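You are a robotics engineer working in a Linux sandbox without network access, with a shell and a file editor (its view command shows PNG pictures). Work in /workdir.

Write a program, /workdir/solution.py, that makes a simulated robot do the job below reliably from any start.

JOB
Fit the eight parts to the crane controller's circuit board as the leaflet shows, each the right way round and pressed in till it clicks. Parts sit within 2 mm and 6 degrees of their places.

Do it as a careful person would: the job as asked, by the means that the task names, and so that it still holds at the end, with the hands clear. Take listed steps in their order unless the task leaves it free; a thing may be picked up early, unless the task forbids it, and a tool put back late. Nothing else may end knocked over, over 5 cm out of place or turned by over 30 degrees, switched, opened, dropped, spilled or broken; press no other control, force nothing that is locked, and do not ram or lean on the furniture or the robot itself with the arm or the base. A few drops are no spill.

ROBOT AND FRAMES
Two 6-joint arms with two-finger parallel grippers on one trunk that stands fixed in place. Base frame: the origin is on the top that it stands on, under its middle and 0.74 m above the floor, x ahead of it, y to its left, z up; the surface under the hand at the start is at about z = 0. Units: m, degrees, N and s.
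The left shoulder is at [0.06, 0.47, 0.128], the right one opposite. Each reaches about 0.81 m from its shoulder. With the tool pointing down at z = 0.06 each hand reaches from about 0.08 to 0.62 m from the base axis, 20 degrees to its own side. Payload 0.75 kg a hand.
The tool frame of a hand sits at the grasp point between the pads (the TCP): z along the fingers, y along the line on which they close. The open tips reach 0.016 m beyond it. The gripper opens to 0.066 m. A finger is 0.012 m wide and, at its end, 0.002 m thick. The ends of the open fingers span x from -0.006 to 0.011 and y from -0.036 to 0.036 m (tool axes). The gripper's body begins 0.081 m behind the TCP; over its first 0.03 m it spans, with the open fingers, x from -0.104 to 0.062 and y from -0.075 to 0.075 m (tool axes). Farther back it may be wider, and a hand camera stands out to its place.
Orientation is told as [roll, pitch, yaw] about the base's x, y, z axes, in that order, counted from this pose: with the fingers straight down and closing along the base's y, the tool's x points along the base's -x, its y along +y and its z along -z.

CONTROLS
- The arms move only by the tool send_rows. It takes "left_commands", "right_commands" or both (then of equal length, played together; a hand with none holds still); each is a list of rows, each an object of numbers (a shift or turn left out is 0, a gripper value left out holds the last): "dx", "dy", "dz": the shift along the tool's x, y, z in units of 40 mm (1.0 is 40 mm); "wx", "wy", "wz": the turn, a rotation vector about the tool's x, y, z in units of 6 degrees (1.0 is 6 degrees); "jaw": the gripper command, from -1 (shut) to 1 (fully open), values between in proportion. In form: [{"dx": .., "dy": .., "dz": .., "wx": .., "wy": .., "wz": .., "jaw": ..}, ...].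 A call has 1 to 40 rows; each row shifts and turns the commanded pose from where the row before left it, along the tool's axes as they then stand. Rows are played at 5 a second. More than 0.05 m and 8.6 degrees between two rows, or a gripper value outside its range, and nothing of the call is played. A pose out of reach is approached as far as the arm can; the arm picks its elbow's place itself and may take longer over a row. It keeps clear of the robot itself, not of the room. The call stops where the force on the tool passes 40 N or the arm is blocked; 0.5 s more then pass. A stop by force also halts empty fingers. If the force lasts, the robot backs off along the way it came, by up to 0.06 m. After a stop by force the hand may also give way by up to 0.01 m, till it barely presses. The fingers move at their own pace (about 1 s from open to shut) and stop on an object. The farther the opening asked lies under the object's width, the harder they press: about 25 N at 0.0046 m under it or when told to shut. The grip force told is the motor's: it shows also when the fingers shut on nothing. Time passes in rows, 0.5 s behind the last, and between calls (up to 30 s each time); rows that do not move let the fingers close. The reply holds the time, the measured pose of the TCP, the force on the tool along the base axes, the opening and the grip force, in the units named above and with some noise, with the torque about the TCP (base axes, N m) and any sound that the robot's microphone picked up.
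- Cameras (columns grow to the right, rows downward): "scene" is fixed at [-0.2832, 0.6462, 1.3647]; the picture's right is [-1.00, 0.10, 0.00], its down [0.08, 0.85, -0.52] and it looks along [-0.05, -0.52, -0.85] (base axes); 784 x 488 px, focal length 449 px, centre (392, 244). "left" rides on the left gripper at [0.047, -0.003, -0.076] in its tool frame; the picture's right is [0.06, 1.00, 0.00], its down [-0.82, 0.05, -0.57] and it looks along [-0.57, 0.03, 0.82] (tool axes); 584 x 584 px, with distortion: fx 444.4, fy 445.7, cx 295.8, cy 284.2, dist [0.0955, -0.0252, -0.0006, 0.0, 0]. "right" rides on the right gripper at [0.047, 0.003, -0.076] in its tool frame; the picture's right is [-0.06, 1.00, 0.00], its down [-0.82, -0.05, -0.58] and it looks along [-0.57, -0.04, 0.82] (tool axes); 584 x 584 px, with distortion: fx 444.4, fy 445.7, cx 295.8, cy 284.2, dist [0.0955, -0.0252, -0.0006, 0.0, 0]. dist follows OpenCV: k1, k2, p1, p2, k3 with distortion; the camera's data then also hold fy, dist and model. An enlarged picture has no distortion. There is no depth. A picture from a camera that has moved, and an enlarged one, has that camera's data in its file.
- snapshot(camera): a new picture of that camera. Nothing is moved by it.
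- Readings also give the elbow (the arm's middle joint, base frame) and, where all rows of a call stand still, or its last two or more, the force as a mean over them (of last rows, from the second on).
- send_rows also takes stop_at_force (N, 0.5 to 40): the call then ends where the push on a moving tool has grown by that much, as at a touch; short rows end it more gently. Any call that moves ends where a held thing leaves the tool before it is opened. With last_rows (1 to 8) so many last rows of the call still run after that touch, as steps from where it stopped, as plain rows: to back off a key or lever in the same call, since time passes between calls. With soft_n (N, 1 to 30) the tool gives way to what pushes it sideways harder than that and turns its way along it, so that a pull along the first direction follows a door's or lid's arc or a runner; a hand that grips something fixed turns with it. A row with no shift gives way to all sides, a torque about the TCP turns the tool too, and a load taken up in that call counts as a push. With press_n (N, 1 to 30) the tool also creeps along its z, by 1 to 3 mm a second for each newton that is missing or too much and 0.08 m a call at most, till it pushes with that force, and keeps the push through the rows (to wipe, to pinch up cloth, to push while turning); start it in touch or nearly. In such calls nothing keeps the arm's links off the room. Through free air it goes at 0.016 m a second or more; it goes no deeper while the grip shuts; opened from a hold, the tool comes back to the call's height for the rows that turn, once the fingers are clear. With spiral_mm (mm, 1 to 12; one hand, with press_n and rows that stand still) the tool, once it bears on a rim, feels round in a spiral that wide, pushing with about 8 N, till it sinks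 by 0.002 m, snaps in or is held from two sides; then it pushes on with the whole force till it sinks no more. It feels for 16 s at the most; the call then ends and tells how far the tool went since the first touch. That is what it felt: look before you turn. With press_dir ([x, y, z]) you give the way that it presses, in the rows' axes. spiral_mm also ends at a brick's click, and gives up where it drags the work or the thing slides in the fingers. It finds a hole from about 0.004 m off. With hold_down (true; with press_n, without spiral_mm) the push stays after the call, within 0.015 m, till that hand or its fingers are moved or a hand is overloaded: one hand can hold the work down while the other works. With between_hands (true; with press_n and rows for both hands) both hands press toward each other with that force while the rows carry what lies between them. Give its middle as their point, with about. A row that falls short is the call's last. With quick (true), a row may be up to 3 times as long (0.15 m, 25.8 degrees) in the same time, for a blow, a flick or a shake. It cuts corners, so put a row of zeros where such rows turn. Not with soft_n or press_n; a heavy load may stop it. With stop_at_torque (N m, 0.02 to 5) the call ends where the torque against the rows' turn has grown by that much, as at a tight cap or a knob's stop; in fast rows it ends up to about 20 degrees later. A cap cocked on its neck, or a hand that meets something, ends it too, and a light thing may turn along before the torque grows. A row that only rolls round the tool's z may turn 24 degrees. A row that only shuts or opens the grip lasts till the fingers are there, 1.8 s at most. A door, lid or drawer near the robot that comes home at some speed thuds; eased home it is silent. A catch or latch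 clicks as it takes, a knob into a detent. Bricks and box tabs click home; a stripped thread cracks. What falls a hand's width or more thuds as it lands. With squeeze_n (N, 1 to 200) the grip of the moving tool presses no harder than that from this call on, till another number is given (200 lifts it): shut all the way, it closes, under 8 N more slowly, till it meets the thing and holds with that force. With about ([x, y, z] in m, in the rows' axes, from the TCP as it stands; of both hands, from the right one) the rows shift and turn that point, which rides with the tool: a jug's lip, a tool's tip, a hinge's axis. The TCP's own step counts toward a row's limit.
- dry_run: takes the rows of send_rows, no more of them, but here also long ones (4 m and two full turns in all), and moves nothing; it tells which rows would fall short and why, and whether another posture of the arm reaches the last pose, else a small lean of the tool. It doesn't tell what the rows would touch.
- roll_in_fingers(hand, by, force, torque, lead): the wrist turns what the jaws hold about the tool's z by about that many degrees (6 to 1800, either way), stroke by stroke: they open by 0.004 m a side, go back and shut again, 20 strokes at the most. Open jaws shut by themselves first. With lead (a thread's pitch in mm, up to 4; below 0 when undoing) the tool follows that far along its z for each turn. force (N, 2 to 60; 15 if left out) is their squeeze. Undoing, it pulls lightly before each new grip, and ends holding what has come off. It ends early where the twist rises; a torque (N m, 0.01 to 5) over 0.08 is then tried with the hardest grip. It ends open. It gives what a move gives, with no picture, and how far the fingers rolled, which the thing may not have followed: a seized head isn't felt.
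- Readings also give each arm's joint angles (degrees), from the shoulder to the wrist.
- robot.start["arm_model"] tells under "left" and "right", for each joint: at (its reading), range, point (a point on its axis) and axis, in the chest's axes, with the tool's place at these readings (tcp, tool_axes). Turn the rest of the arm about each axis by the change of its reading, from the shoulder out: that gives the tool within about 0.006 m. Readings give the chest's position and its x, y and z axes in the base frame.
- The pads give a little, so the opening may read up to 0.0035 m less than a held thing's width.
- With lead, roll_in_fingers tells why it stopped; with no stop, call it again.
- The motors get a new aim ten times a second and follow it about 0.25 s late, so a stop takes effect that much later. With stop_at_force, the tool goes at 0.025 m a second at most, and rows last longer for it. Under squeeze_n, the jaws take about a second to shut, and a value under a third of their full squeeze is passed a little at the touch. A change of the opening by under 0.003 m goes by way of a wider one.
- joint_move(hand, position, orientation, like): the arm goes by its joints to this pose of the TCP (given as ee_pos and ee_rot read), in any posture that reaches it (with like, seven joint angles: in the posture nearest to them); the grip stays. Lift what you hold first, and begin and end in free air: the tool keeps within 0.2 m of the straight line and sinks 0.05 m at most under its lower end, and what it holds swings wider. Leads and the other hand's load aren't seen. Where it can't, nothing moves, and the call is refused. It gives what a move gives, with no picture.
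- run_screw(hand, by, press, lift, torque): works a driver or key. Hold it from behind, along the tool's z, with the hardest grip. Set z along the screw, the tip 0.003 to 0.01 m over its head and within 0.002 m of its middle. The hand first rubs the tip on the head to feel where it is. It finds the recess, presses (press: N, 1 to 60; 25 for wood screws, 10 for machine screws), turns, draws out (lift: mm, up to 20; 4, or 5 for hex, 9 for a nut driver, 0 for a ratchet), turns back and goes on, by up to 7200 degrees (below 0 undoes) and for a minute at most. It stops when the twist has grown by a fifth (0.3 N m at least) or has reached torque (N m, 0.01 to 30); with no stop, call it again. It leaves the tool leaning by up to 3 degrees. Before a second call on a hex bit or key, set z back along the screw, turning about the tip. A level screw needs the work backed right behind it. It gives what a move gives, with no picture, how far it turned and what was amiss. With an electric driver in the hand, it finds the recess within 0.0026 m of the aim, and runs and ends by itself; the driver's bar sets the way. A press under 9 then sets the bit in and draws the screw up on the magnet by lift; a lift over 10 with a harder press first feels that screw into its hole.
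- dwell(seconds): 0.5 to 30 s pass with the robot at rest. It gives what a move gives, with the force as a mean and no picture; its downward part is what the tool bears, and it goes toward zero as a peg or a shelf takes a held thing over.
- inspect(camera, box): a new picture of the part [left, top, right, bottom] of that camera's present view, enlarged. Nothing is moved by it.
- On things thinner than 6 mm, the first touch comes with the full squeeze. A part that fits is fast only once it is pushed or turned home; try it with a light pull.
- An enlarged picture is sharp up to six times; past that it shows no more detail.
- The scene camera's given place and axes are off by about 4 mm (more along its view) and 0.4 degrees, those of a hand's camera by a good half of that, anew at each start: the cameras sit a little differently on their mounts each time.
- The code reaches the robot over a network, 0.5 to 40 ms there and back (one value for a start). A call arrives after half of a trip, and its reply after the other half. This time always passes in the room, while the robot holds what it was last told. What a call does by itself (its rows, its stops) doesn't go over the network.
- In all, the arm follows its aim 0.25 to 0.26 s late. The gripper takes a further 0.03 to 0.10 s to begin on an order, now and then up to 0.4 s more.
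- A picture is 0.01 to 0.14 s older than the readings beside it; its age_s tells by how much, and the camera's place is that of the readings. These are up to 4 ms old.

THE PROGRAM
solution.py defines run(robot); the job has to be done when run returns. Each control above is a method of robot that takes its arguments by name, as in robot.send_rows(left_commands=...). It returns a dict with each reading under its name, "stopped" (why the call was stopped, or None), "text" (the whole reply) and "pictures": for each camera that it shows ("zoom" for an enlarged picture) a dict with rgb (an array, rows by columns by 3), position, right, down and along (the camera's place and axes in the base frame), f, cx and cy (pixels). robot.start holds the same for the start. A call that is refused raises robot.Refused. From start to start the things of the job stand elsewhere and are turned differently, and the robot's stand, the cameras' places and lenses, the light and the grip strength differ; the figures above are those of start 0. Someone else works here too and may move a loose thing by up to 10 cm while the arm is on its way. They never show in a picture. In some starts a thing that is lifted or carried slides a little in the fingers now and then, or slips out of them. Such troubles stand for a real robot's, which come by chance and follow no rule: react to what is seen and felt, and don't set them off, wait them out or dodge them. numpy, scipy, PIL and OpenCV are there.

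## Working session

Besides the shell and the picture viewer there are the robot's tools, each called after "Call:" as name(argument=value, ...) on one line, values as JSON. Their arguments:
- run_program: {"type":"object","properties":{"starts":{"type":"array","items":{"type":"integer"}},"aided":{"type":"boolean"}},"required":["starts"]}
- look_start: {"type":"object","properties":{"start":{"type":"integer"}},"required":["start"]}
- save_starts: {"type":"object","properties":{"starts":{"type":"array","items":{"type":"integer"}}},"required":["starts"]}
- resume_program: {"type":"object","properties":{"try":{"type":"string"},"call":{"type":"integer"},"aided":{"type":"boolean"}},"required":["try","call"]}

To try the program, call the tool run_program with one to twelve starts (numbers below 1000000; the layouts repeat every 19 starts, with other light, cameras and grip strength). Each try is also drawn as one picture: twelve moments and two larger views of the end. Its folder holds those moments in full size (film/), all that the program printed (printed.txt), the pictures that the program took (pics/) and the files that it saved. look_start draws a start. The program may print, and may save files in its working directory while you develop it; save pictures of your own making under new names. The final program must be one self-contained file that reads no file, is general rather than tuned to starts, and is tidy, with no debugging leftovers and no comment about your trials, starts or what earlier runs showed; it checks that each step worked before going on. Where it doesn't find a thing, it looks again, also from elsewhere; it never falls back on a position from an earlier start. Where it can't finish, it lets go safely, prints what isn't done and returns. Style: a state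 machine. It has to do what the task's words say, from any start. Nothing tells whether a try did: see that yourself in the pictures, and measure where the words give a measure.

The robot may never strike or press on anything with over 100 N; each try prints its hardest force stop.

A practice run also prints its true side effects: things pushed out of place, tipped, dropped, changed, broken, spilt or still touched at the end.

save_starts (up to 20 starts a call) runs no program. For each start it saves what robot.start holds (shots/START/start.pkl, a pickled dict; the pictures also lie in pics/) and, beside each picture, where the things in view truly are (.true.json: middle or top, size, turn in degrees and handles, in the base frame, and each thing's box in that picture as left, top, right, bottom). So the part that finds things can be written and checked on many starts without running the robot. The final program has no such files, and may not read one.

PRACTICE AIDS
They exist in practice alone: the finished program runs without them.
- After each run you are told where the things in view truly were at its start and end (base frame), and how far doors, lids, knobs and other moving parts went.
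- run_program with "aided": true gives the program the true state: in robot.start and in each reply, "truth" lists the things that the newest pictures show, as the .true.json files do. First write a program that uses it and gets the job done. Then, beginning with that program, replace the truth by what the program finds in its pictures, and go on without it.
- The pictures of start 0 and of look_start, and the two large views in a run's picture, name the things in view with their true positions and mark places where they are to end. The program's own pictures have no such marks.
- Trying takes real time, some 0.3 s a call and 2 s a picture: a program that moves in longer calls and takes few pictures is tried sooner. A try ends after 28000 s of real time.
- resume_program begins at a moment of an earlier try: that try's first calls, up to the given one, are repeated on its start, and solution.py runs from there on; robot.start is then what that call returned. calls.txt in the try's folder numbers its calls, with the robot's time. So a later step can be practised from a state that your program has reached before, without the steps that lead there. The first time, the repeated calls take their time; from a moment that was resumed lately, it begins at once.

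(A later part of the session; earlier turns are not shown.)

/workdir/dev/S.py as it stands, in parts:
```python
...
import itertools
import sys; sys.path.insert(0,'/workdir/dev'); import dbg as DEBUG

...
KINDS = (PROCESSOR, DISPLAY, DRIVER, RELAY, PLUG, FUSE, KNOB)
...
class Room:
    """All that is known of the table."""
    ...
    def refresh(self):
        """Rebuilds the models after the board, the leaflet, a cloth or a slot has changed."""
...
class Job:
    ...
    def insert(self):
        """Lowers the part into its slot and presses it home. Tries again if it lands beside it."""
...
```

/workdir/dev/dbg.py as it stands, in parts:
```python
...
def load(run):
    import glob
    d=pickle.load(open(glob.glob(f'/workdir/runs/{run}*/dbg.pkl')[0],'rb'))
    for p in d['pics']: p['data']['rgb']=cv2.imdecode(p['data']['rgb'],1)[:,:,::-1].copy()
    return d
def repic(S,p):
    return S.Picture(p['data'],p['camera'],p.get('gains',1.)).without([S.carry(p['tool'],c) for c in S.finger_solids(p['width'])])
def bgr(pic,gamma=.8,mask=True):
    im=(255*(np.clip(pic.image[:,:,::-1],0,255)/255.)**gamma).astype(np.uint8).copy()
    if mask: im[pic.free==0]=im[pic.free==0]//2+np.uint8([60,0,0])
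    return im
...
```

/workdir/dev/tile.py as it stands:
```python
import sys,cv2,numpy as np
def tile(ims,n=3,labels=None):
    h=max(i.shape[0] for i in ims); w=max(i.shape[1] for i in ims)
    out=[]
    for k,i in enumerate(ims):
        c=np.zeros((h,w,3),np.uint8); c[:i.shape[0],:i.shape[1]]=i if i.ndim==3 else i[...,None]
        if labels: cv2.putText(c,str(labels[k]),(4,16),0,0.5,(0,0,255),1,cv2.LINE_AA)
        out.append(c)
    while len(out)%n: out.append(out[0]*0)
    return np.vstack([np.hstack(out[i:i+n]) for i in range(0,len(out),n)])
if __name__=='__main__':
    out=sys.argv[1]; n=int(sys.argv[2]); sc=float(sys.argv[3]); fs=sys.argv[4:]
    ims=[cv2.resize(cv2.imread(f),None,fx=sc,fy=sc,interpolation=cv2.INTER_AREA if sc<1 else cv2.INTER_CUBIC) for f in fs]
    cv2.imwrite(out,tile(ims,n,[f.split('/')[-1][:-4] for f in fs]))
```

Call:
run_program(starts=[26,29,30,31,32,33,34,35,36,37], aided=true)

```text
start 26: the program ran to its end; ended at 172 s after 92 calls; force stops 0; side effects: none; picture: runs/014_start26/film.png
truly, at the start (base frame, m): processor module middle [0.143, 0.05, 0.022], turned -21.0 degrees; terminal plug middle [0.086, -0.085, 0.025], turned 60.0 degrees; cartridge fuse middle [0.15, -0.212, 0.025], turned 95.0 degrees; speed knob middle [0.062, -0.251, 0.008], turned -28.0 degrees; teal club t-shirt middle [0.301, 0.331, 0.038], its own corners (two of the hem, then the upper outer ends) [[0.219, 0.344, 0.002], [0.311, 0.358, 0.002], [0.32, 0.231, 0.001], [0.245, 0.407, 0.002]], the middle of its top edge [0.391, 0.272, 0.001], 16% lying open; teal club t-shirt middle [0.304, -0.556, 0.035], its own corners (two of the hem, then the upper outer ends) [[0.331, -0.6, 0.001], [0.293, -0.56, 0.001],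 [0.329, -0.446, 0.001], [0.338, -0.527, 0.001]], the middle of its top edge [0.323, -0.533, 0.066], 16% lying open; circuit leaflet middle [0.478, -0.111, 0.133], turned -90.0 degrees; track kit board middle [0.265, 0.405, -0.18], turned -90.0 degrees; controller circuit board middle [0.188, -0.085, 0.028], turned -90.0 degrees; circuit kit board middle [0.2, -0.085, 0.009], turned -90.0 degrees
truly, at the end (base frame, m): processor module middle [0.143, 0.05, 0.022], turned -21.0 degrees; display module middle [0.192, 0.227, 0.01], turned -37.0 degrees; terminal plug middle [0.086, -0.085, 0.025], turned 60.0 degrees; cartridge fuse middle [0.15, -0.212, 0.025], turned 95.0 degrees; speed knob middle [0.062, -0.251, 0.008], turned -28.0 degrees; teal club t-shirt middle [0.302, 0.331, 0.038], its own corners (two of the hem, then the upper outer ends) [[0.219, 0.344, 0.002], [0.311, 0.358, 0.002], [0.32, 0.231, 0.001], [0.245, 0.407, 0.002]], the middle of its top edge [0.391, 0.272, 0.001], 16% lying open; teal club t-shirt middle [0.304, -0.556, 0.035], its own corners (two of the hem, then the upper outer ends) [[0.331, -0.6, 0.001], [0.293, -0.56, 0.001], [0.329, -0.446, 0.001], [0.338, -0.527, 0.001]], the middle of its top edge [0.323, -0.533, 0.066], 16% lying open; track kit board middle [0.265, 0.405, -0.18], turned -90.0 degrees; controller circuit board middle [0.188, -0.085, 0.028], turned -90.0 degrees; circuit kit board middle [0.2, -0.085, 0.009], turned -90.0 degrees; hoist drum middle [0.173, 0.211, -0.328], turned -90.0 degrees; slewing servo middle [0.173, 0.275, -0.328], turned -90.0 degrees; crane cab middle [0.173, 0.34, -0.327], turned -90.0 degrees; crane foundation middle [0.3, 0.275, -0.33], turned -90.0 degrees; short jib middle [0.223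, 0.09, -0.319], turned -90.0 degrees; crane kit board middle [0.265, 0.275, -0.313], turned -90.0 degrees
truly, parts that move: brown carton left bottom flap turns from 90 (shut) to 0 (open) degrees: 0 at the start, 0 to 0 on the way, 0 at the end; brown carton front bottom flap turns from 90 (shut) to 0 (open) degrees: 0 at the start, 0 to 0 on the way, 0 at the end; brown carton left wall turns from 90 (shut) to 0 (open) degrees: 2 at the start, 2 to 2 on the way, 2 at the end

start 29: the program ran to its end; ended at 179 s after 94 calls; force stops 0; side effects: none; picture: runs/014_start29/film.png
truly, at the start (base frame, m): processor module middle [0.087, 0.238, 0.008], turned 180.0 degrees; display module middle [0.306, 0.255, 0.01], turned 178.0 degrees; motor driver middle [0.342, 0.09, 0.012], turned -72.0 degrees; motor driver middle [0.09, 0.099, 0.026], turned 156.0 degrees; relay middle [0.194, -0.349, 0.014], turned 125.0 degrees; terminal plug middle [0.304, -0.134, 0.025], turned 142.0 degrees; speed knob middle [0.299, 0.081, 0.021], turned 36.0 degrees; circuit leaflet middle [0.47, -0.035, 0.133], turned -90.0 degrees; controller circuit board middle [0.188, -0.035, 0.028], turned -90.0 degrees; circuit kit board middle [0.2, -0.035, 0.009], turned -90.0 degrees; teal club t-shirt middle [0.304, -0.506, 0.035], its own corners (two of the hem, then the upper outer ends) [[0.331, -0.55, 0.001], [0.293, -0.51, 0.001], [0.329, -0.396, 0.001], [0.338, -0.477, 0.001]], the middle of its top edge [0.323, -0.483, 0.066], 16% lying open; teal club t-shirt middle [0.301, 0.381, 0.038], its own corners (two of the hem, then the upper outer ends) [[0.219, 0.394, 0.002], [0.311, 0.408, 0.002], [0.32, 0.281, 0.001], [0.245, 0.457, 0.002]],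 the middle of its top edge [0.391, 0.322, 0.001], 16% lying open
truly, at the end (base frame, m): processor module middle [0.087, 0.238, 0.008], turned 180.0 degrees; display module middle [0.306, 0.255, 0.01], turned 178.0 degrees; motor driver middle [0.342, 0.09, 0.012], turned -72.0 degrees; motor driver middle [0.09, 0.099, 0.026], turned 156.0 degrees; relay middle [0.194, -0.349, 0.014], turned 125.0 degrees; terminal plug middle [0.304, -0.134, 0.025], turned 142.0 degrees; cartridge fuse middle [0.027, -0.193, 0.011], turned -29.0 degrees; speed knob middle [0.299, 0.081, 0.021], turned 36.0 degrees; teal club t-shirt middle [0.301, 0.381, 0.038], its own corners (two of the hem, then the upper outer ends) [[0.219, 0.394, 0.002], [0.311, 0.408, 0.002], [0.32, 0.281, 0.001], [0.245, 0.457, 0.002]], the middle of its top edge [0.391, 0.322, 0.001], 16% lying open; teal club t-shirt middle [0.304, -0.506, 0.035], its own corners (two of the hem, then the upper outer ends) [[0.331, -0.55, 0.001], [0.293, -0.51, 0.001], [0.329, -0.396, 0.001], [0.338, -0.477, 0.001]], the middle of its top edge [0.323, -0.483, 0.066], 16% lying open; circuit kit board middle [0.2, -0.035, 0.009], turned -90.0 degrees; controller circuit board middle [0.188, -0.035, 0.028], turned -90.0 degrees; circuit leaflet middle [0.47, -0.035, 0.133], turned -90.0 degrees; folded club t-shirt middle [-0.01, -0.713, 0.031], turned -89.0 degrees; folded club t-shirt middle [-0.001, -0.708, 0.01], turned -91.0 degrees

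start 30: the program ran to its end; ended at 174 s after 94 calls; force stops 0; side effects: none; picture: runs/014_start30/film.png
truly, at the start (base frame, m): processor module middle [0.153, 0.11, 0.022], turned 125.0 degrees; display module middle [0.277, 0.179, 0.024], turned -80.0 degrees; motor driver middle [0.083, 0.121, 0.026], turned 146.0 degrees; relay middle [0.28, -0.262, 0.027], turned 102.0 degrees; terminal plug middle [0.034, -0.179, 0.011], turned -151.0 degrees; cartridge fuse middle [0.339, 0.027, 0.011], turned 171.0 degrees; circuit leaflet middle [0.471, -0.046, 0.133], turned -91.0 degrees; controller circuit board middle [0.188, -0.035, 0.028], turned -90.0 degrees; circuit kit board middle [0.2, -0.035, 0.009], turned -90.0 degrees; teal club t-shirt middle [0.301, 0.381, 0.038], its own corners (two of the hem, then the upper outer ends) [[0.219, 0.394, 0.002], [0.311, 0.408, 0.002], [0.32, 0.281, 0.001], [0.245, 0.457, 0.002]], the middle of its top edge [0.391, 0.322, 0.001], 16% lying open; teal club t-shirt middle [0.304, -0.507, 0.035], its own corners (two of the hem, then the upper outer ends) [[0.33, -0.55, 0.001], [0.293, -0.51, 0.001], [0.329, -0.397, 0.001], [0.338, -0.477, 0.001]], the middle of its top edge [0.323, -0.483, 0.066], 16% lying open
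truly, at the end (base frame, m): processor module middle [0.153, 0.11, 0.022], turned 125.0 degrees; display module middle [0.277, 0.179, 0.024], turned -80.0 degrees; motor driver middle [0.083, 0.121, 0.026], turned 146.0 degrees; motor driver middle [0.098, -0.087, 0.026], turned -136.0 degrees; relay middle [0.28, -0.262, 0.027], turned 102.0 degrees; terminal plug middle [0.034, -0.179, 0.011], turned -151.0 degrees; speed knob middle [0.22, -0.32, 0.008], turned 128.0 degrees; teal club t-shirt middle [0.301, 0.381, 0.038], its own corners (two of the hem, then the upper outer ends) [[0.219, 0.394, 0.002], [0.311, 0.408, 0.002], [0.32, 0.281, 0.001], [0.245, 0.457, 0.002]], the middle of its top edge [0.391, 0.322, 0.001], 16% lying open; circuit kit board middle [0.2, -0.035, 0.009], turned -90.0 degrees; controller circuit board middle [0.188, -0.035, 0.028], turned -90.0 degrees; teal club t-shirt middle [0.304, -0.507, 0.035], its own corners (two of the hem, then the upper outer ends) [[0.33, -0.55, 0.001], [0.293, -0.51, 0.001], [0.329, -0.397, 0.001], [0.338, -0.477, 0.001]], the middle of its top edge [0.323, -0.483, 0.066], 16% lying open; circuit leaflet middle [0.471, -0.046, 0.133], turned -91.0 degrees; folded club t-shirt middle [-0.01, -0.713, 0.031], turned -89.0 degrees; folded club t-shirt middle [-0.002, -0.708, 0.01], turned -91.0 degrees

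start 31: the program ran to its end; ended at 171 s after 92 calls; force stops 0; side effects: none; picture: runs/014_start31/film.png
truly, at the start (base frame, m): processor module middle [0.319, -0.104, 0.022], turned 16.0 degrees; motor driver middle [0.233, 0.134, 0.026], turned -66.0 degrees; motor driver middle [0.359, 0.119, 0.012], turned -128.0 degrees; terminal plug middle [0.291, -0.171, 0.025], turned 14.0 degrees; cartridge fuse middle [0.249, 0.05, 0.025], turned 64.0 degrees; speed knob middle [0.276, -0.208, 0.021], turned -86.0 degrees; circuit leaflet middle [0.463, -0.066, 0.133], turned -91.0 degrees; controller circuit board middle [0.188, -0.085, 0.028], turned -90.0 degrees; circuit kit board middle [0.2, -0.085, 0.009], turned -90.0 degrees; teal club t-shirt middle [0.301, 0.331, 0.038], its own corners (two of the hem, then the upper outer ends) [[0.219, 0.344, 0.002], [0.311, 0.358, 0.002], [0.32, 0.231, 0.001], [0.245, 0.407, 0.002]], the middle of its top edge [0.391, 0.272, 0.001], 16% lying open; teal club t-shirt middle [0.304, -0.556, 0.035], its own corners (two of the hem, then the upper outer ends) [[0.331, -0.6, 0.001], [0.293, -0.56, 0.001], [0.329, -0.446, 0.001], [0.338, -0.527, 0.001]], the middle of its top edge [0.323, -0.533, 0.066], 16% lying open
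truly, at the end (base frame, m): processor module middle [0.319, -0.104, 0.022], turned 16.0 degrees; display module middle [0.112, 0.156, 0.024], turned 102.0 degrees; motor driver middle [0.233, 0.134, 0.026], turned -66.0 degrees; motor driver middle [0.359, 0.119, 0.012], turned -128.0 degrees; relay middle [0.163, -0.364, 0.014], turned 166.0 degrees; terminal plug middle [0.291, -0.171, 0.025], turned 14.0 degrees; cartridge fuse middle [0.249, 0.05, 0.025], turned 64.0 degrees; speed knob middle [0.276, -0.208, 0.021], turned -86.0 degrees; teal club t-shirt middle [0.301, 0.331, 0.038], its own corners (two of the hem, then the upper outer ends) [[0.219, 0.344, 0.002], [0.311, 0.358, 0.002], [0.32, 0.231, 0.001], [0.245, 0.407, 0.002]], the middle of its top edge [0.391, 0.272, 0.001], 16% lying open; controller circuit board middle [0.188, -0.085, 0.028], turned -90.0 degrees; circuit kit board middle [0.2, -0.085, 0.009], turned -90.0 degrees; teal club t-shirt middle [0.304, -0.556, 0.035], its own corners (two of the hem, then the upper outer ends) [[0.331, -0.6, 0.001], [0.293, -0.56, 0.001], [0.329, -0.446, 0.001], [0.338, -0.527, 0.001]], the middle of its top edge [0.323, -0.533, 0.066], 16% lying open; circuit leaflet middle [0.463, -0.066, 0.133], turned -91.0 degrees

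start 32: the program ran to its end; ended at 179 s after 94 calls; force stops 0; side effects: none; picture: runs/014_start32/film.png
truly, at the start (base frame, m): processor module middle [0.124, 0.135, 0.008], turned -116.0 degrees; display module middle [0.459, 0.148, 0.01], turned 10.0 degrees; motor driver middle [0.264, 0.258, 0.012], turned 119.0 degrees; motor driver middle [0.327, 0.164, 0.026], turned 142.0 degrees; relay middle [0.192, -0.303, 0.014], turned 40.0 degrees; terminal plug middle [0.291, -0.166, 0.025], turned -16.0 degrees; cartridge fuse middle [0.386, -0.022, 0.025], turned 124.0 degrees; teal club t-shirt middle [0.401, 0.381, 0.038], its own corners (two of the hem, then the upper outer ends) [[0.319, 0.394, 0.002], [0.411, 0.408, 0.002], [0.42, 0.281, 0.001], [0.345, 0.457, 0.002]], the middle of its top edge [0.491, 0.322, 0.001], 16% lying open; controller circuit board middle [0.288, -0.035, 0.028], turned -90.0 degrees; circuit kit board middle [0.3, -0.035, 0.009], turned -90.0 degrees; circuit leaflet middle [0.571, 0.019, 0.133], turned -90.0 degrees
truly, at the end (base frame, m): processor module middle [0.124, 0.135, 0.008], turned -116.0 degrees; motor driver middle [0.264, 0.258, 0.012], turned 119.0 degrees; motor driver middle [0.327, 0.164, 0.026], turned 142.0 degrees; relay middle [0.192, -0.303, 0.014], turned 40.0 degrees; terminal plug middle [0.291, -0.166, 0.025], turned -16.0 degrees; cartridge fuse middle [0.386, -0.022, 0.025], turned 124.0 degrees; speed knob middle [0.153, -0.187, 0.008], turned -7.0 degrees; teal club t-shirt middle [0.401, 0.381, 0.038], its own corners (two of the hem, then the upper outer ends) [[0.319, 0.394, 0.002], [0.411, 0.408, 0.002], [0.42, 0.281, 0.001], [0.345, 0.457, 0.002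]], the middle of its top edge [0.491, 0.322, 0.001], 16% lying open; controller circuit board middle [0.288, -0.035, 0.028], turned -90.0 degrees; circuit kit board middle [0.3, -0.035, 0.009], turned -90.0 degrees; teal club t-shirt middle [0.404, -0.506, 0.035], its own corners (two of the hem, then the upper outer ends) [[0.431, -0.55, 0.001], [0.393, -0.51, 0.001], [0.429, -0.396, 0.001], [0.438, -0.477, 0.001]], the middle of its top edge [0.423, -0.483, 0.066], 16% lying open; folded club t-shirt middle [0.09, -0.713, 0.031], turned -89.0 degrees; circuit leaflet middle [0.571, 0.019, 0.133], turned -90.0 degrees; folded club t-shirt middle [0.099, -0.708, 0.01], turned -91.0 degrees

start 33: the program ran to its end; ended at 182 s after 94 calls; force stops 0; side effects: none; picture: runs/014_start33/film.png
truly, at the start (base frame, m): processor module middle [0.161, 0.128, 0.013], turned 89.0 degrees; display module middle [0.464, 0.075, 0.018], turned -171.0 degrees; motor driver middle [0.441, 0.178, 0.012], turned -108.0 degrees; terminal plug middle [0.197, -0.132, 0.025], turned -84.0 degrees; cartridge fuse middle [0.247, -0.302, 0.011], turned -17.0 degrees; speed knob middle [0.364, -0.181, 0.021], turned -41.0 degrees; controller circuit board middle [0.288, -0.035, 0.028], turned -90.0 degrees; circuit kit board middle [0.3, -0.035, 0.009], turned -90.0 degrees; circuit leaflet middle [0.573, -0.026, 0.133], turned -88.0 degrees; teal club t-shirt middle [0.401, 0.381, 0.038], its own corners (two of the hem, then the upper outer ends) [[0.319, 0.394, 0.002], [0.411, 0.408, 0.002], [0.42, 0.281, 0.001], [0.345, 0.457, 0.002]], the middle of its top edge [0.491, 0.322, 0.001], 16% lying open; teal club t-shirt middle [0.404, -0.506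, 0.035], its own corners (two of the hem, then the upper outer ends) [[0.431, -0.55, 0.001], [0.393, -0.51, 0.001], [0.429, -0.396, 0.001], [0.438, -0.477, 0.001]], the middle of its top edge [0.423, -0.483, 0.066], 16% lying open
truly, at the end (base frame, m): processor module middle [0.161, 0.128, 0.013], turned 89.0 degrees; display module middle [0.464, 0.075, 0.018], turned -171.0 degrees; motor driver middle [0.207, 0.267, 0.011], turned -176.0 degrees; terminal plug middle [0.231, -0.197, 0.025], turned -123.0 degrees; cartridge fuse middle [0.247, -0.302, 0.011], turned -17.0 degrees; speed knob middle [0.364, -0.181, 0.021], turned -41.0 degrees; teal club t-shirt middle [0.401, 0.381, 0.038], its own corners (two of the hem, then the upper outer ends) [[0.319, 0.394, 0.002], [0.411, 0.408, 0.002], [0.42, 0.281, 0.001], [0.345, 0.457, 0.002]], the middle of its top edge [0.491, 0.322, 0.001], 16% lying open; controller circuit board middle [0.288, -0.035, 0.028], turned -90.0 degrees; circuit kit board middle [0.3, -0.035, 0.009], turned -90.0 degrees; teal club t-shirt middle [0.404, -0.506, 0.035], its own corners (two of the hem, then the upper outer ends) [[0.431, -0.55, 0.001], [0.393, -0.51, 0.001], [0.429, -0.396, 0.001], [0.438, -0.477, 0.001]], the middle of its top edge [0.423, -0.483, 0.066], 16% lying open; folded club t-shirt middle [0.09, -0.713, 0.031], turned -89.0 degrees; folded club t-shirt middle [0.099, -0.708, 0.01], turned -91.0 degrees; circuit leaflet middle [0.573, -0.026, 0.133], turned -88.0 degrees
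truly, parts that move: brown carton back bottom flap turns from 90 (shut) to 0 (open) degrees: 0 at the start, 0 to 0 on the way, 0 at the end

start 34: the program ran to its end; ended at 167 s after 92 calls; force stops 0; side effects: none; picture: runs/014_start34/film.png
truly, at the start (base frame, m): processor module middle [0.079, 0.089, 0.022], turned -17.0 degrees; display module middle [0.311, -0.087, 0.024], turned -153.0 degrees; motor driver middle [0.285, -0.034, 0.026], turned 65.0 degrees; motor driver middle [0.059, 0.168, 0.011], turned -128.0 degrees; relay middle [0.166, -0.225, 0.027], turned -77.0 degrees; terminal plug middle [0.303, -0.192, 0.025], turned -165.0 degrees; cartridge fuse middle [0.087, -0.017, 0.025], turned 144.0 degrees; speed knob middle [0.283, 0.026, 0.021], turned -14.0 degrees; circuit leaflet middle [0.46, -0.067, 0.133], turned -92.0 degrees; controller circuit board middle [0.188, -0.085, 0.028], turned -90.0 degrees; circuit kit board middle [0.2, -0.085, 0.009], turned -90.0 degrees; teal club t-shirt middle [0.301, 0.331, 0.038], its own corners (two of the hem, then the upper outer ends) [[0.219, 0.344, 0.002], [0.311, 0.358, 0.002], [0.32, 0.231, 0.001], [0.245, 0.407, 0.002]], the middle of its top edge [0.391, 0.272, 0.001], 16% lying open; teal club t-shirt middle [0.304, -0.557, 0.035], its own corners (two of the hem, then the upper outer ends) [[0.33, -0.6, 0.001], [0.293, -0.56, 0.001], [0.329, -0.447, 0.001], [0.338, -0.527, 0.001]], the middle of its top edge [0.323, -0.533, 0.066], 16% lying open
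truly, at the end (base frame, m): processor module middle [0.079, 0.089, 0.022], turned -17.0 degrees; display module middle [0.311, -0.087, 0.024], turned -153.0 degrees; motor driver middle [0.285, -0.034, 0.026], turned 65.0 degrees; motor driver middle [0.059, 0.168, 0.011], turned -128.0 degrees; relay middle [0.166, -0.225, 0.027], turned -77.0 degrees; terminal plug middle [0.303, -0.192, 0.025], turned -165.0 degrees; cartridge fuse middle [0.087, -0.017, 0.025], turned 144.0 degrees; speed knob middle [0.283, 0.026, 0.021], turned -14.0 degrees; controller circuit board middle [0.188, -0.085, 0.028], turned -90.0 degrees; circuit kit board middle [0.2, -0.085, 0.009], turned -90.0 degrees; teal club t-shirt middle [0.304, -0.557, 0.035], its own corners (two of the hem, then the upper outer ends) [[0.33, -0.6, 0.001], [0.293, -0.56, 0.001], [0.329, -0.447, 0.001], [0.338, -0.527, 0.001]], the middle of its top edge [0.323, -0.533, 0.066], 16% lying open; teal club t-shirt middle [0.301, 0.331, 0.038], its own corners (two of the hem, then the upper outer ends) [[0.219, 0.344, 0.002], [0.311, 0.358, 0.002], [0.32, 0.231, 0.001], [0.245, 0.407, 0.002]], the middle of its top edge [0.391, 0.272, 0.001], 16% lying open

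start 35: the program ran to its end; ended at 183 s after 94 calls; force stops 0; side effects: none; picture: runs/014_start35/film.png
truly, at the start (base frame, m): processor module middle [0.178, 0.25, 0.008], turned -148.0 degrees; display module middle [0.355, -0.019, 0.024], turned -38.0 degrees; motor driver middle [0.266, 0.259, 0.011], turned 42.0 degrees; motor driver middle [0.148, 0.092, 0.026], turned -152.0 degrees; relay middle [0.253, -0.219, 0.027], turned -103.0 degrees; terminal plug middle [0.133, -0.25, 0.025], turned 18.0 degrees; cartridge fuse middle [0.132, -0.008, 0.025], turned 37.0 degrees; speed knob middle [0.336, -0.163, 0.021], turned 133.0 degrees; circuit leaflet middle [0.513, 0.001, 0.133], turned -90.0 degrees; controller circuit board middle [0.238, -0.035, 0.028], turned -90.0 degrees; teal club t-shirt middle [0.351, 0.381, 0.038], its own corners (two of the hem, then the upper outer ends) [[0.269, 0.394, 0.002], [0.361, 0.408, 0.002], [0.37, 0.281, 0.001], [0.295, 0.457, 0.002]], the middle of its top edge [0.441, 0.322, 0.001], 16% lying open; circuit kit board middle [0.25, -0.035, 0.009], turned -90.0 degrees
truly, at the end (base frame, m): processor module middle [0.178, 0.25, 0.008], turned -148.0 degrees; display module middle [0.355, -0.019, 0.024], turned -38.0 degrees; motor driver middle [0.266, 0.259, 0.011], turned 42.0 degrees; motor driver middle [0.148, 0.092, 0.026], turned -152.0 degrees; relay middle [0.253, -0.219, 0.027], turned -103.0 degrees; terminal plug middle [0.133, -0.25, 0.025], turned 18.0 degrees; cartridge fuse middle [0.132, -0.008, 0.025], turned 37.0 degrees; speed knob middle [0.336, -0.163, 0.021], turned 133.0 degrees; teal club t-shirt middle [0.351, 0.381, 0.038], its own corners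 (two of the hem, then the upper outer ends) [[0.269, 0.394, 0.002], [0.361, 0.408, 0.002], [0.37, 0.281, 0.001], [0.295, 0.457, 0.002]], the middle of its top edge [0.441, 0.322, 0.001], 16% lying open; teal club t-shirt middle [0.354, -0.506, 0.035], its own corners (two of the hem, then the upper outer ends) [[0.381, -0.55, 0.001], [0.343, -0.51, 0.001], [0.379, -0.396, 0.001], [0.388, -0.477, 0.001]], the middle of its top edge [0.373, -0.483, 0.066], 16% lying open; controller circuit board middle [0.238, -0.035, 0.028], turned -90.0 degrees; circuit kit board middle [0.25, -0.035, 0.009], turned -90.0 degrees; circuit leaflet middle [0.513, 0.001, 0.133], turned -90.0 degrees; folded club t-shirt middle [0.04, -0.713, 0.031], turned -89.0 degrees; folded club t-shirt middle [0.049, -0.708, 0.01], turned -91.0 degrees

start 36: the program ran to its end; ended at 182 s after 94 calls; force stops 0; side effects: none; picture: runs/014_start36/film.png
truly, at the start (base frame, m): processor module middle [0.435, 0.055, 0.014], turned -107.0 degrees; display module middle [0.397, 0.227, 0.011], turned -75.0 degrees; motor driver middle [0.132, 0.162, 0.012], turned -171.0 degrees; motor driver middle [0.303, 0.188, 0.026], turned -131.0 degrees; relay middle [0.2, -0.065, 0.027], turned 68.0 degrees; terminal plug middle [0.2, -0.01, 0.025], turned -94.0 degrees; cartridge fuse middle [0.369, -0.181, 0.025], turned 130.0 degrees; speed knob middle [0.356, -0.268, 0.021], turned 132.0 degrees; controller circuit board middle [0.288, -0.035, 0.028], turned -90.0 degrees; circuit kit board middle [0.3, -0.035, 0.009], turned -90.0 degrees; circuit leaflet middle [0.58, 0.008, 0.133], turned -89.0 degrees; teal club t-shirt middle [0.401, 0.381, 0.038], its own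 corners (two of the hem, then the upper outer ends) [[0.319, 0.394, 0.002], [0.411, 0.408, 0.002], [0.42, 0.281, 0.001], [0.345, 0.457, 0.002]], the middle of its top edge [0.491, 0.322, 0.001], 16% lying open; teal club t-shirt middle [0.404, -0.506, 0.035], its own corners (two of the hem, then the upper outer ends) [[0.431, -0.55, 0.001], [0.393, -0.51, 0.001], [0.429, -0.396, 0.001], [0.438, -0.477, 0.001]], the middle of its top edge [0.423, -0.483, 0.066], 16% lying open
truly, at the end (base frame, m): processor module middle [0.435, 0.055, 0.014], turned -107.0 degrees; display module middle [0.397, 0.227, 0.011], turned -75.0 degrees; motor driver middle [0.132, 0.162, 0.012], turned -171.0 degrees; motor driver middle [0.303, 0.188, 0.026], turned -131.0 degrees; relay middle [0.2, -0.065, 0.027], turned 68.0 degrees; terminal plug middle [0.2, -0.01, 0.025], turned -94.0 degrees; cartridge fuse middle [0.369, -0.181, 0.025], turned 130.0 degrees; speed knob middle [0.356, -0.268, 0.021], turned 132.0 degrees; teal club t-shirt middle [0.401, 0.381, 0.038], its own corners (two of the hem, then the upper outer ends) [[0.319, 0.394, 0.002], [0.411, 0.408, 0.002], [0.42, 0.281, 0.001], [0.345, 0.457, 0.002]], the middle of its top edge [0.491, 0.322, 0.001], 16% lying open; circuit kit board middle [0.3, -0.035, 0.009], turned -90.0 degrees; controller circuit board middle [0.288, -0.035, 0.028], turned -90.0 degrees; circuit leaflet middle [0.58, 0.008, 0.133], turned -89.0 degrees; teal club t-shirt middle [0.404, -0.506, 0.035], its own corners (two of the hem, then the upper outer ends) [[0.431, -0.55, 0.001], [0.393, -0.51, 0.001], [0.429, -0.396, 0.001], [0.438, -0.477, 0.001]], the middle of its top edge [0.423, -0.483, 0.066], 16% lying open; folded club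 t-shirt middle [0.09, -0.713, 0.031], turned -89.0 degrees; folded club t-shirt middle [0.099, -0.708, 0.01], turned -91.0 degrees

start 37: the program ran to its end; ended at 165 s after 94 calls; force stops 0; side effects: none; picture: runs/014_start37/film.png
truly, at the start (base frame, m): processor module middle [0.429, -0.089, 0.014], turned 70.0 degrees; display module middle [0.265, 0.161, 0.024], turned 177.0 degrees; motor driver middle [0.303, 0.202, 0.026], turned 60.0 degrees; motor driver middle [0.458, 0.079, 0.011], turned -168.0 degrees; speed knob middle [0.14, -0.179, 0.008], turned 7.0 degrees; controller circuit board middle [0.288, -0.035, 0.028], turned -90.0 degrees; circuit kit board middle [0.3, -0.035, 0.009], turned -90.0 degrees; circuit leaflet middle [0.578, -0.105, 0.133], turned -91.0 degrees; teal club t-shirt middle [0.401, 0.381, 0.038], its own corners (two of the hem, then the upper outer ends) [[0.319, 0.394, 0.002], [0.411, 0.408, 0.002], [0.42, 0.281, 0.001], [0.345, 0.457, 0.002]], the middle of its top edge [0.491, 0.322, 0.001], 16% lying open; teal club t-shirt middle [0.404, -0.507, 0.035], its own corners (two of the hem, then the upper outer ends) [[0.43, -0.55, 0.001], [0.393, -0.51, 0.001], [0.429, -0.397, 0.001], [0.438, -0.477, 0.001]], the middle of its top edge [0.423, -0.483, 0.066], 16% lying open
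truly, at the end (base frame, m): processor module middle [0.429, -0.089, 0.014], turned 70.0 degrees; display module middle [0.265, 0.161, 0.024], turned 177.0 degrees; motor driver middle [0.303, 0.202, 0.026], turned 60.0 degrees; motor driver middle [0.458, 0.079, 0.011], turned -168.0 degrees; relay middle [0.138, -0.254, 0.014], turned 57.0 degrees; terminal plug middle [0.268, -0.156, 0.025], turned -179.0 degrees; cartridge fuse middle [0.21, 0.122, 0.025], turned -47.0 degrees; speed knob middle [0.14, -0.179, 0.008], turned 7.0 degrees; teal club t-shirt middle [0.401, 0.381, 0.038], its own corners (two of the hem, then the upper outer ends) [[0.319, 0.394, 0.002], [0.411, 0.408, 0.002], [0.42, 0.281, 0.001], [0.345, 0.457, 0.002]], the middle of its top edge [0.491, 0.322, 0.001], 16% lying open; circuit kit board middle [0.3, -0.035, 0.009], turned -90.0 degrees; controller circuit board middle [0.288, -0.035, 0.028], turned -90.0 degrees; teal club t-shirt middle [0.404, -0.507, 0.035], its own corners (two of the hem, then the upper outer ends) [[0.43, -0.55, 0.001], [0.393, -0.51, 0.001], [0.429, -0.397, 0.001], [0.438, -0.477, 0.001]], the middle of its top edge [0.423, -0.483, 0.066], 16% lying open; circuit leaflet middle [0.578, -0.105, 0.133], turned -91.0 degrees; folded club t-shirt middle [0.09, -0.713, 0.031], turned -89.0 degrees; folded club t-shirt middle [0.098, -0.708, 0.01], turned -91.0 degrees
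```

```bash
cd /workdir; rm -rf runs/014*/pics runs/014*/film; cat > dev/data.py <<'E'
"""the close-up data set"""
import sys; sys.path.insert(0,'/workdir/dev')
import dbg,S,glob,pickle,os
from S import *
K={k.name:k for k in KINDS}
def runs(): return sorted(os.path.basename(r) for r in glob.glob('/workdir/runs/01[34]_*'))
def cases(which=None):
    for r in runs():
        if which and not any(r.endswith('start%d'%w) for w in which): continue
        d=dbg.load(r); room=Room(); n=next(n for n in d['notes'] if n['tag']=='room')
        room.board,room.leaflet,room.cloths=n['board'],n['leaflet'],n['cloths']; room.refresh()
        for n in d['notes']:
            if n['tag']=='views':
                kind=K[n['true']['name']]
                yield dict(id=r[9:]+n['name'][:3]+n['name'][-1],kind=kind,room=room,pics=[dbg.repic(S,d['pics'][i]) for i in n['pics']],point=n['point'],true=n['true'])
E
python - <<'E'
import sys; sys.path.insert(0,'/workdir/dev')
from data import *
from tile import tile
C=list(cases()); print(len(C))
for c in C:
    if c['true']['tilt']>3: print(c['id'],c['true']['tilt'],c['true']['foot_top_z'],end='; ')
T=[c for c in C if c['true']['tilt']>3]
ims=[cv2.resize(dbg.bgr(p,.8,False),(210,210),interpolation=cv2.INTER_AREA) for c in T for p in c['pics']]
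cv2.imwrite('/tmp/o.png',tile(ims,9,[c['id']+' %d'%c['true']['tilt'] for c in T for p in c['pics']]))
E
```

```text
152
19rely 90 [0.0, 0.017]; 19speb 180 [0.0, 0.015]; 19mot2 180 [0.0, 0.024]; 20speb 90 [-0.003, 0.022]; 20proe 180 [0.0, 0.016]; 21dise 180 [0.0, 0.02]; 22mot2 109 [-0.004, 0.025]; 22dise 6 [-0.001, 0.023]; 25rely 90 [0.0, 0.017]; 25proe 4 [0.0, 0.019]; 27rely 90 [0.0, 0.017]; 27dise 180 [0.0, 0.02]; 28care 89 [0.0, 0.013]; 28dise 101 [-0.001, 0.036]; 26mot2 109 [-0.004, 0.025]; 26motr 109 [-0.004, 0.025]; 26dise 180 [0.0, 0.02]; 29dise 180 [0.0, 0.02]; 30speb 180 [0.0, 0.015]; 31mot2 180 [0.0, 0.024]; 33dise 135 [-0.001, 0.037]; 33proe 90 [0.0, 0.026]; 33mot2 109 [-0.004, 0.025]; 34mot2 109 [-0.004, 0.025]; 35motr 109 [-0.004, 0.025]; 36proe 40 [-0.001, 0.028]; 36motr 180 [0.0, 0.024]; 36dise 5 [0.0, 0.023]; 37proe 40 [-0.001, 0.028]; 37mot2 109 [-0.004, 0.025]; 
```

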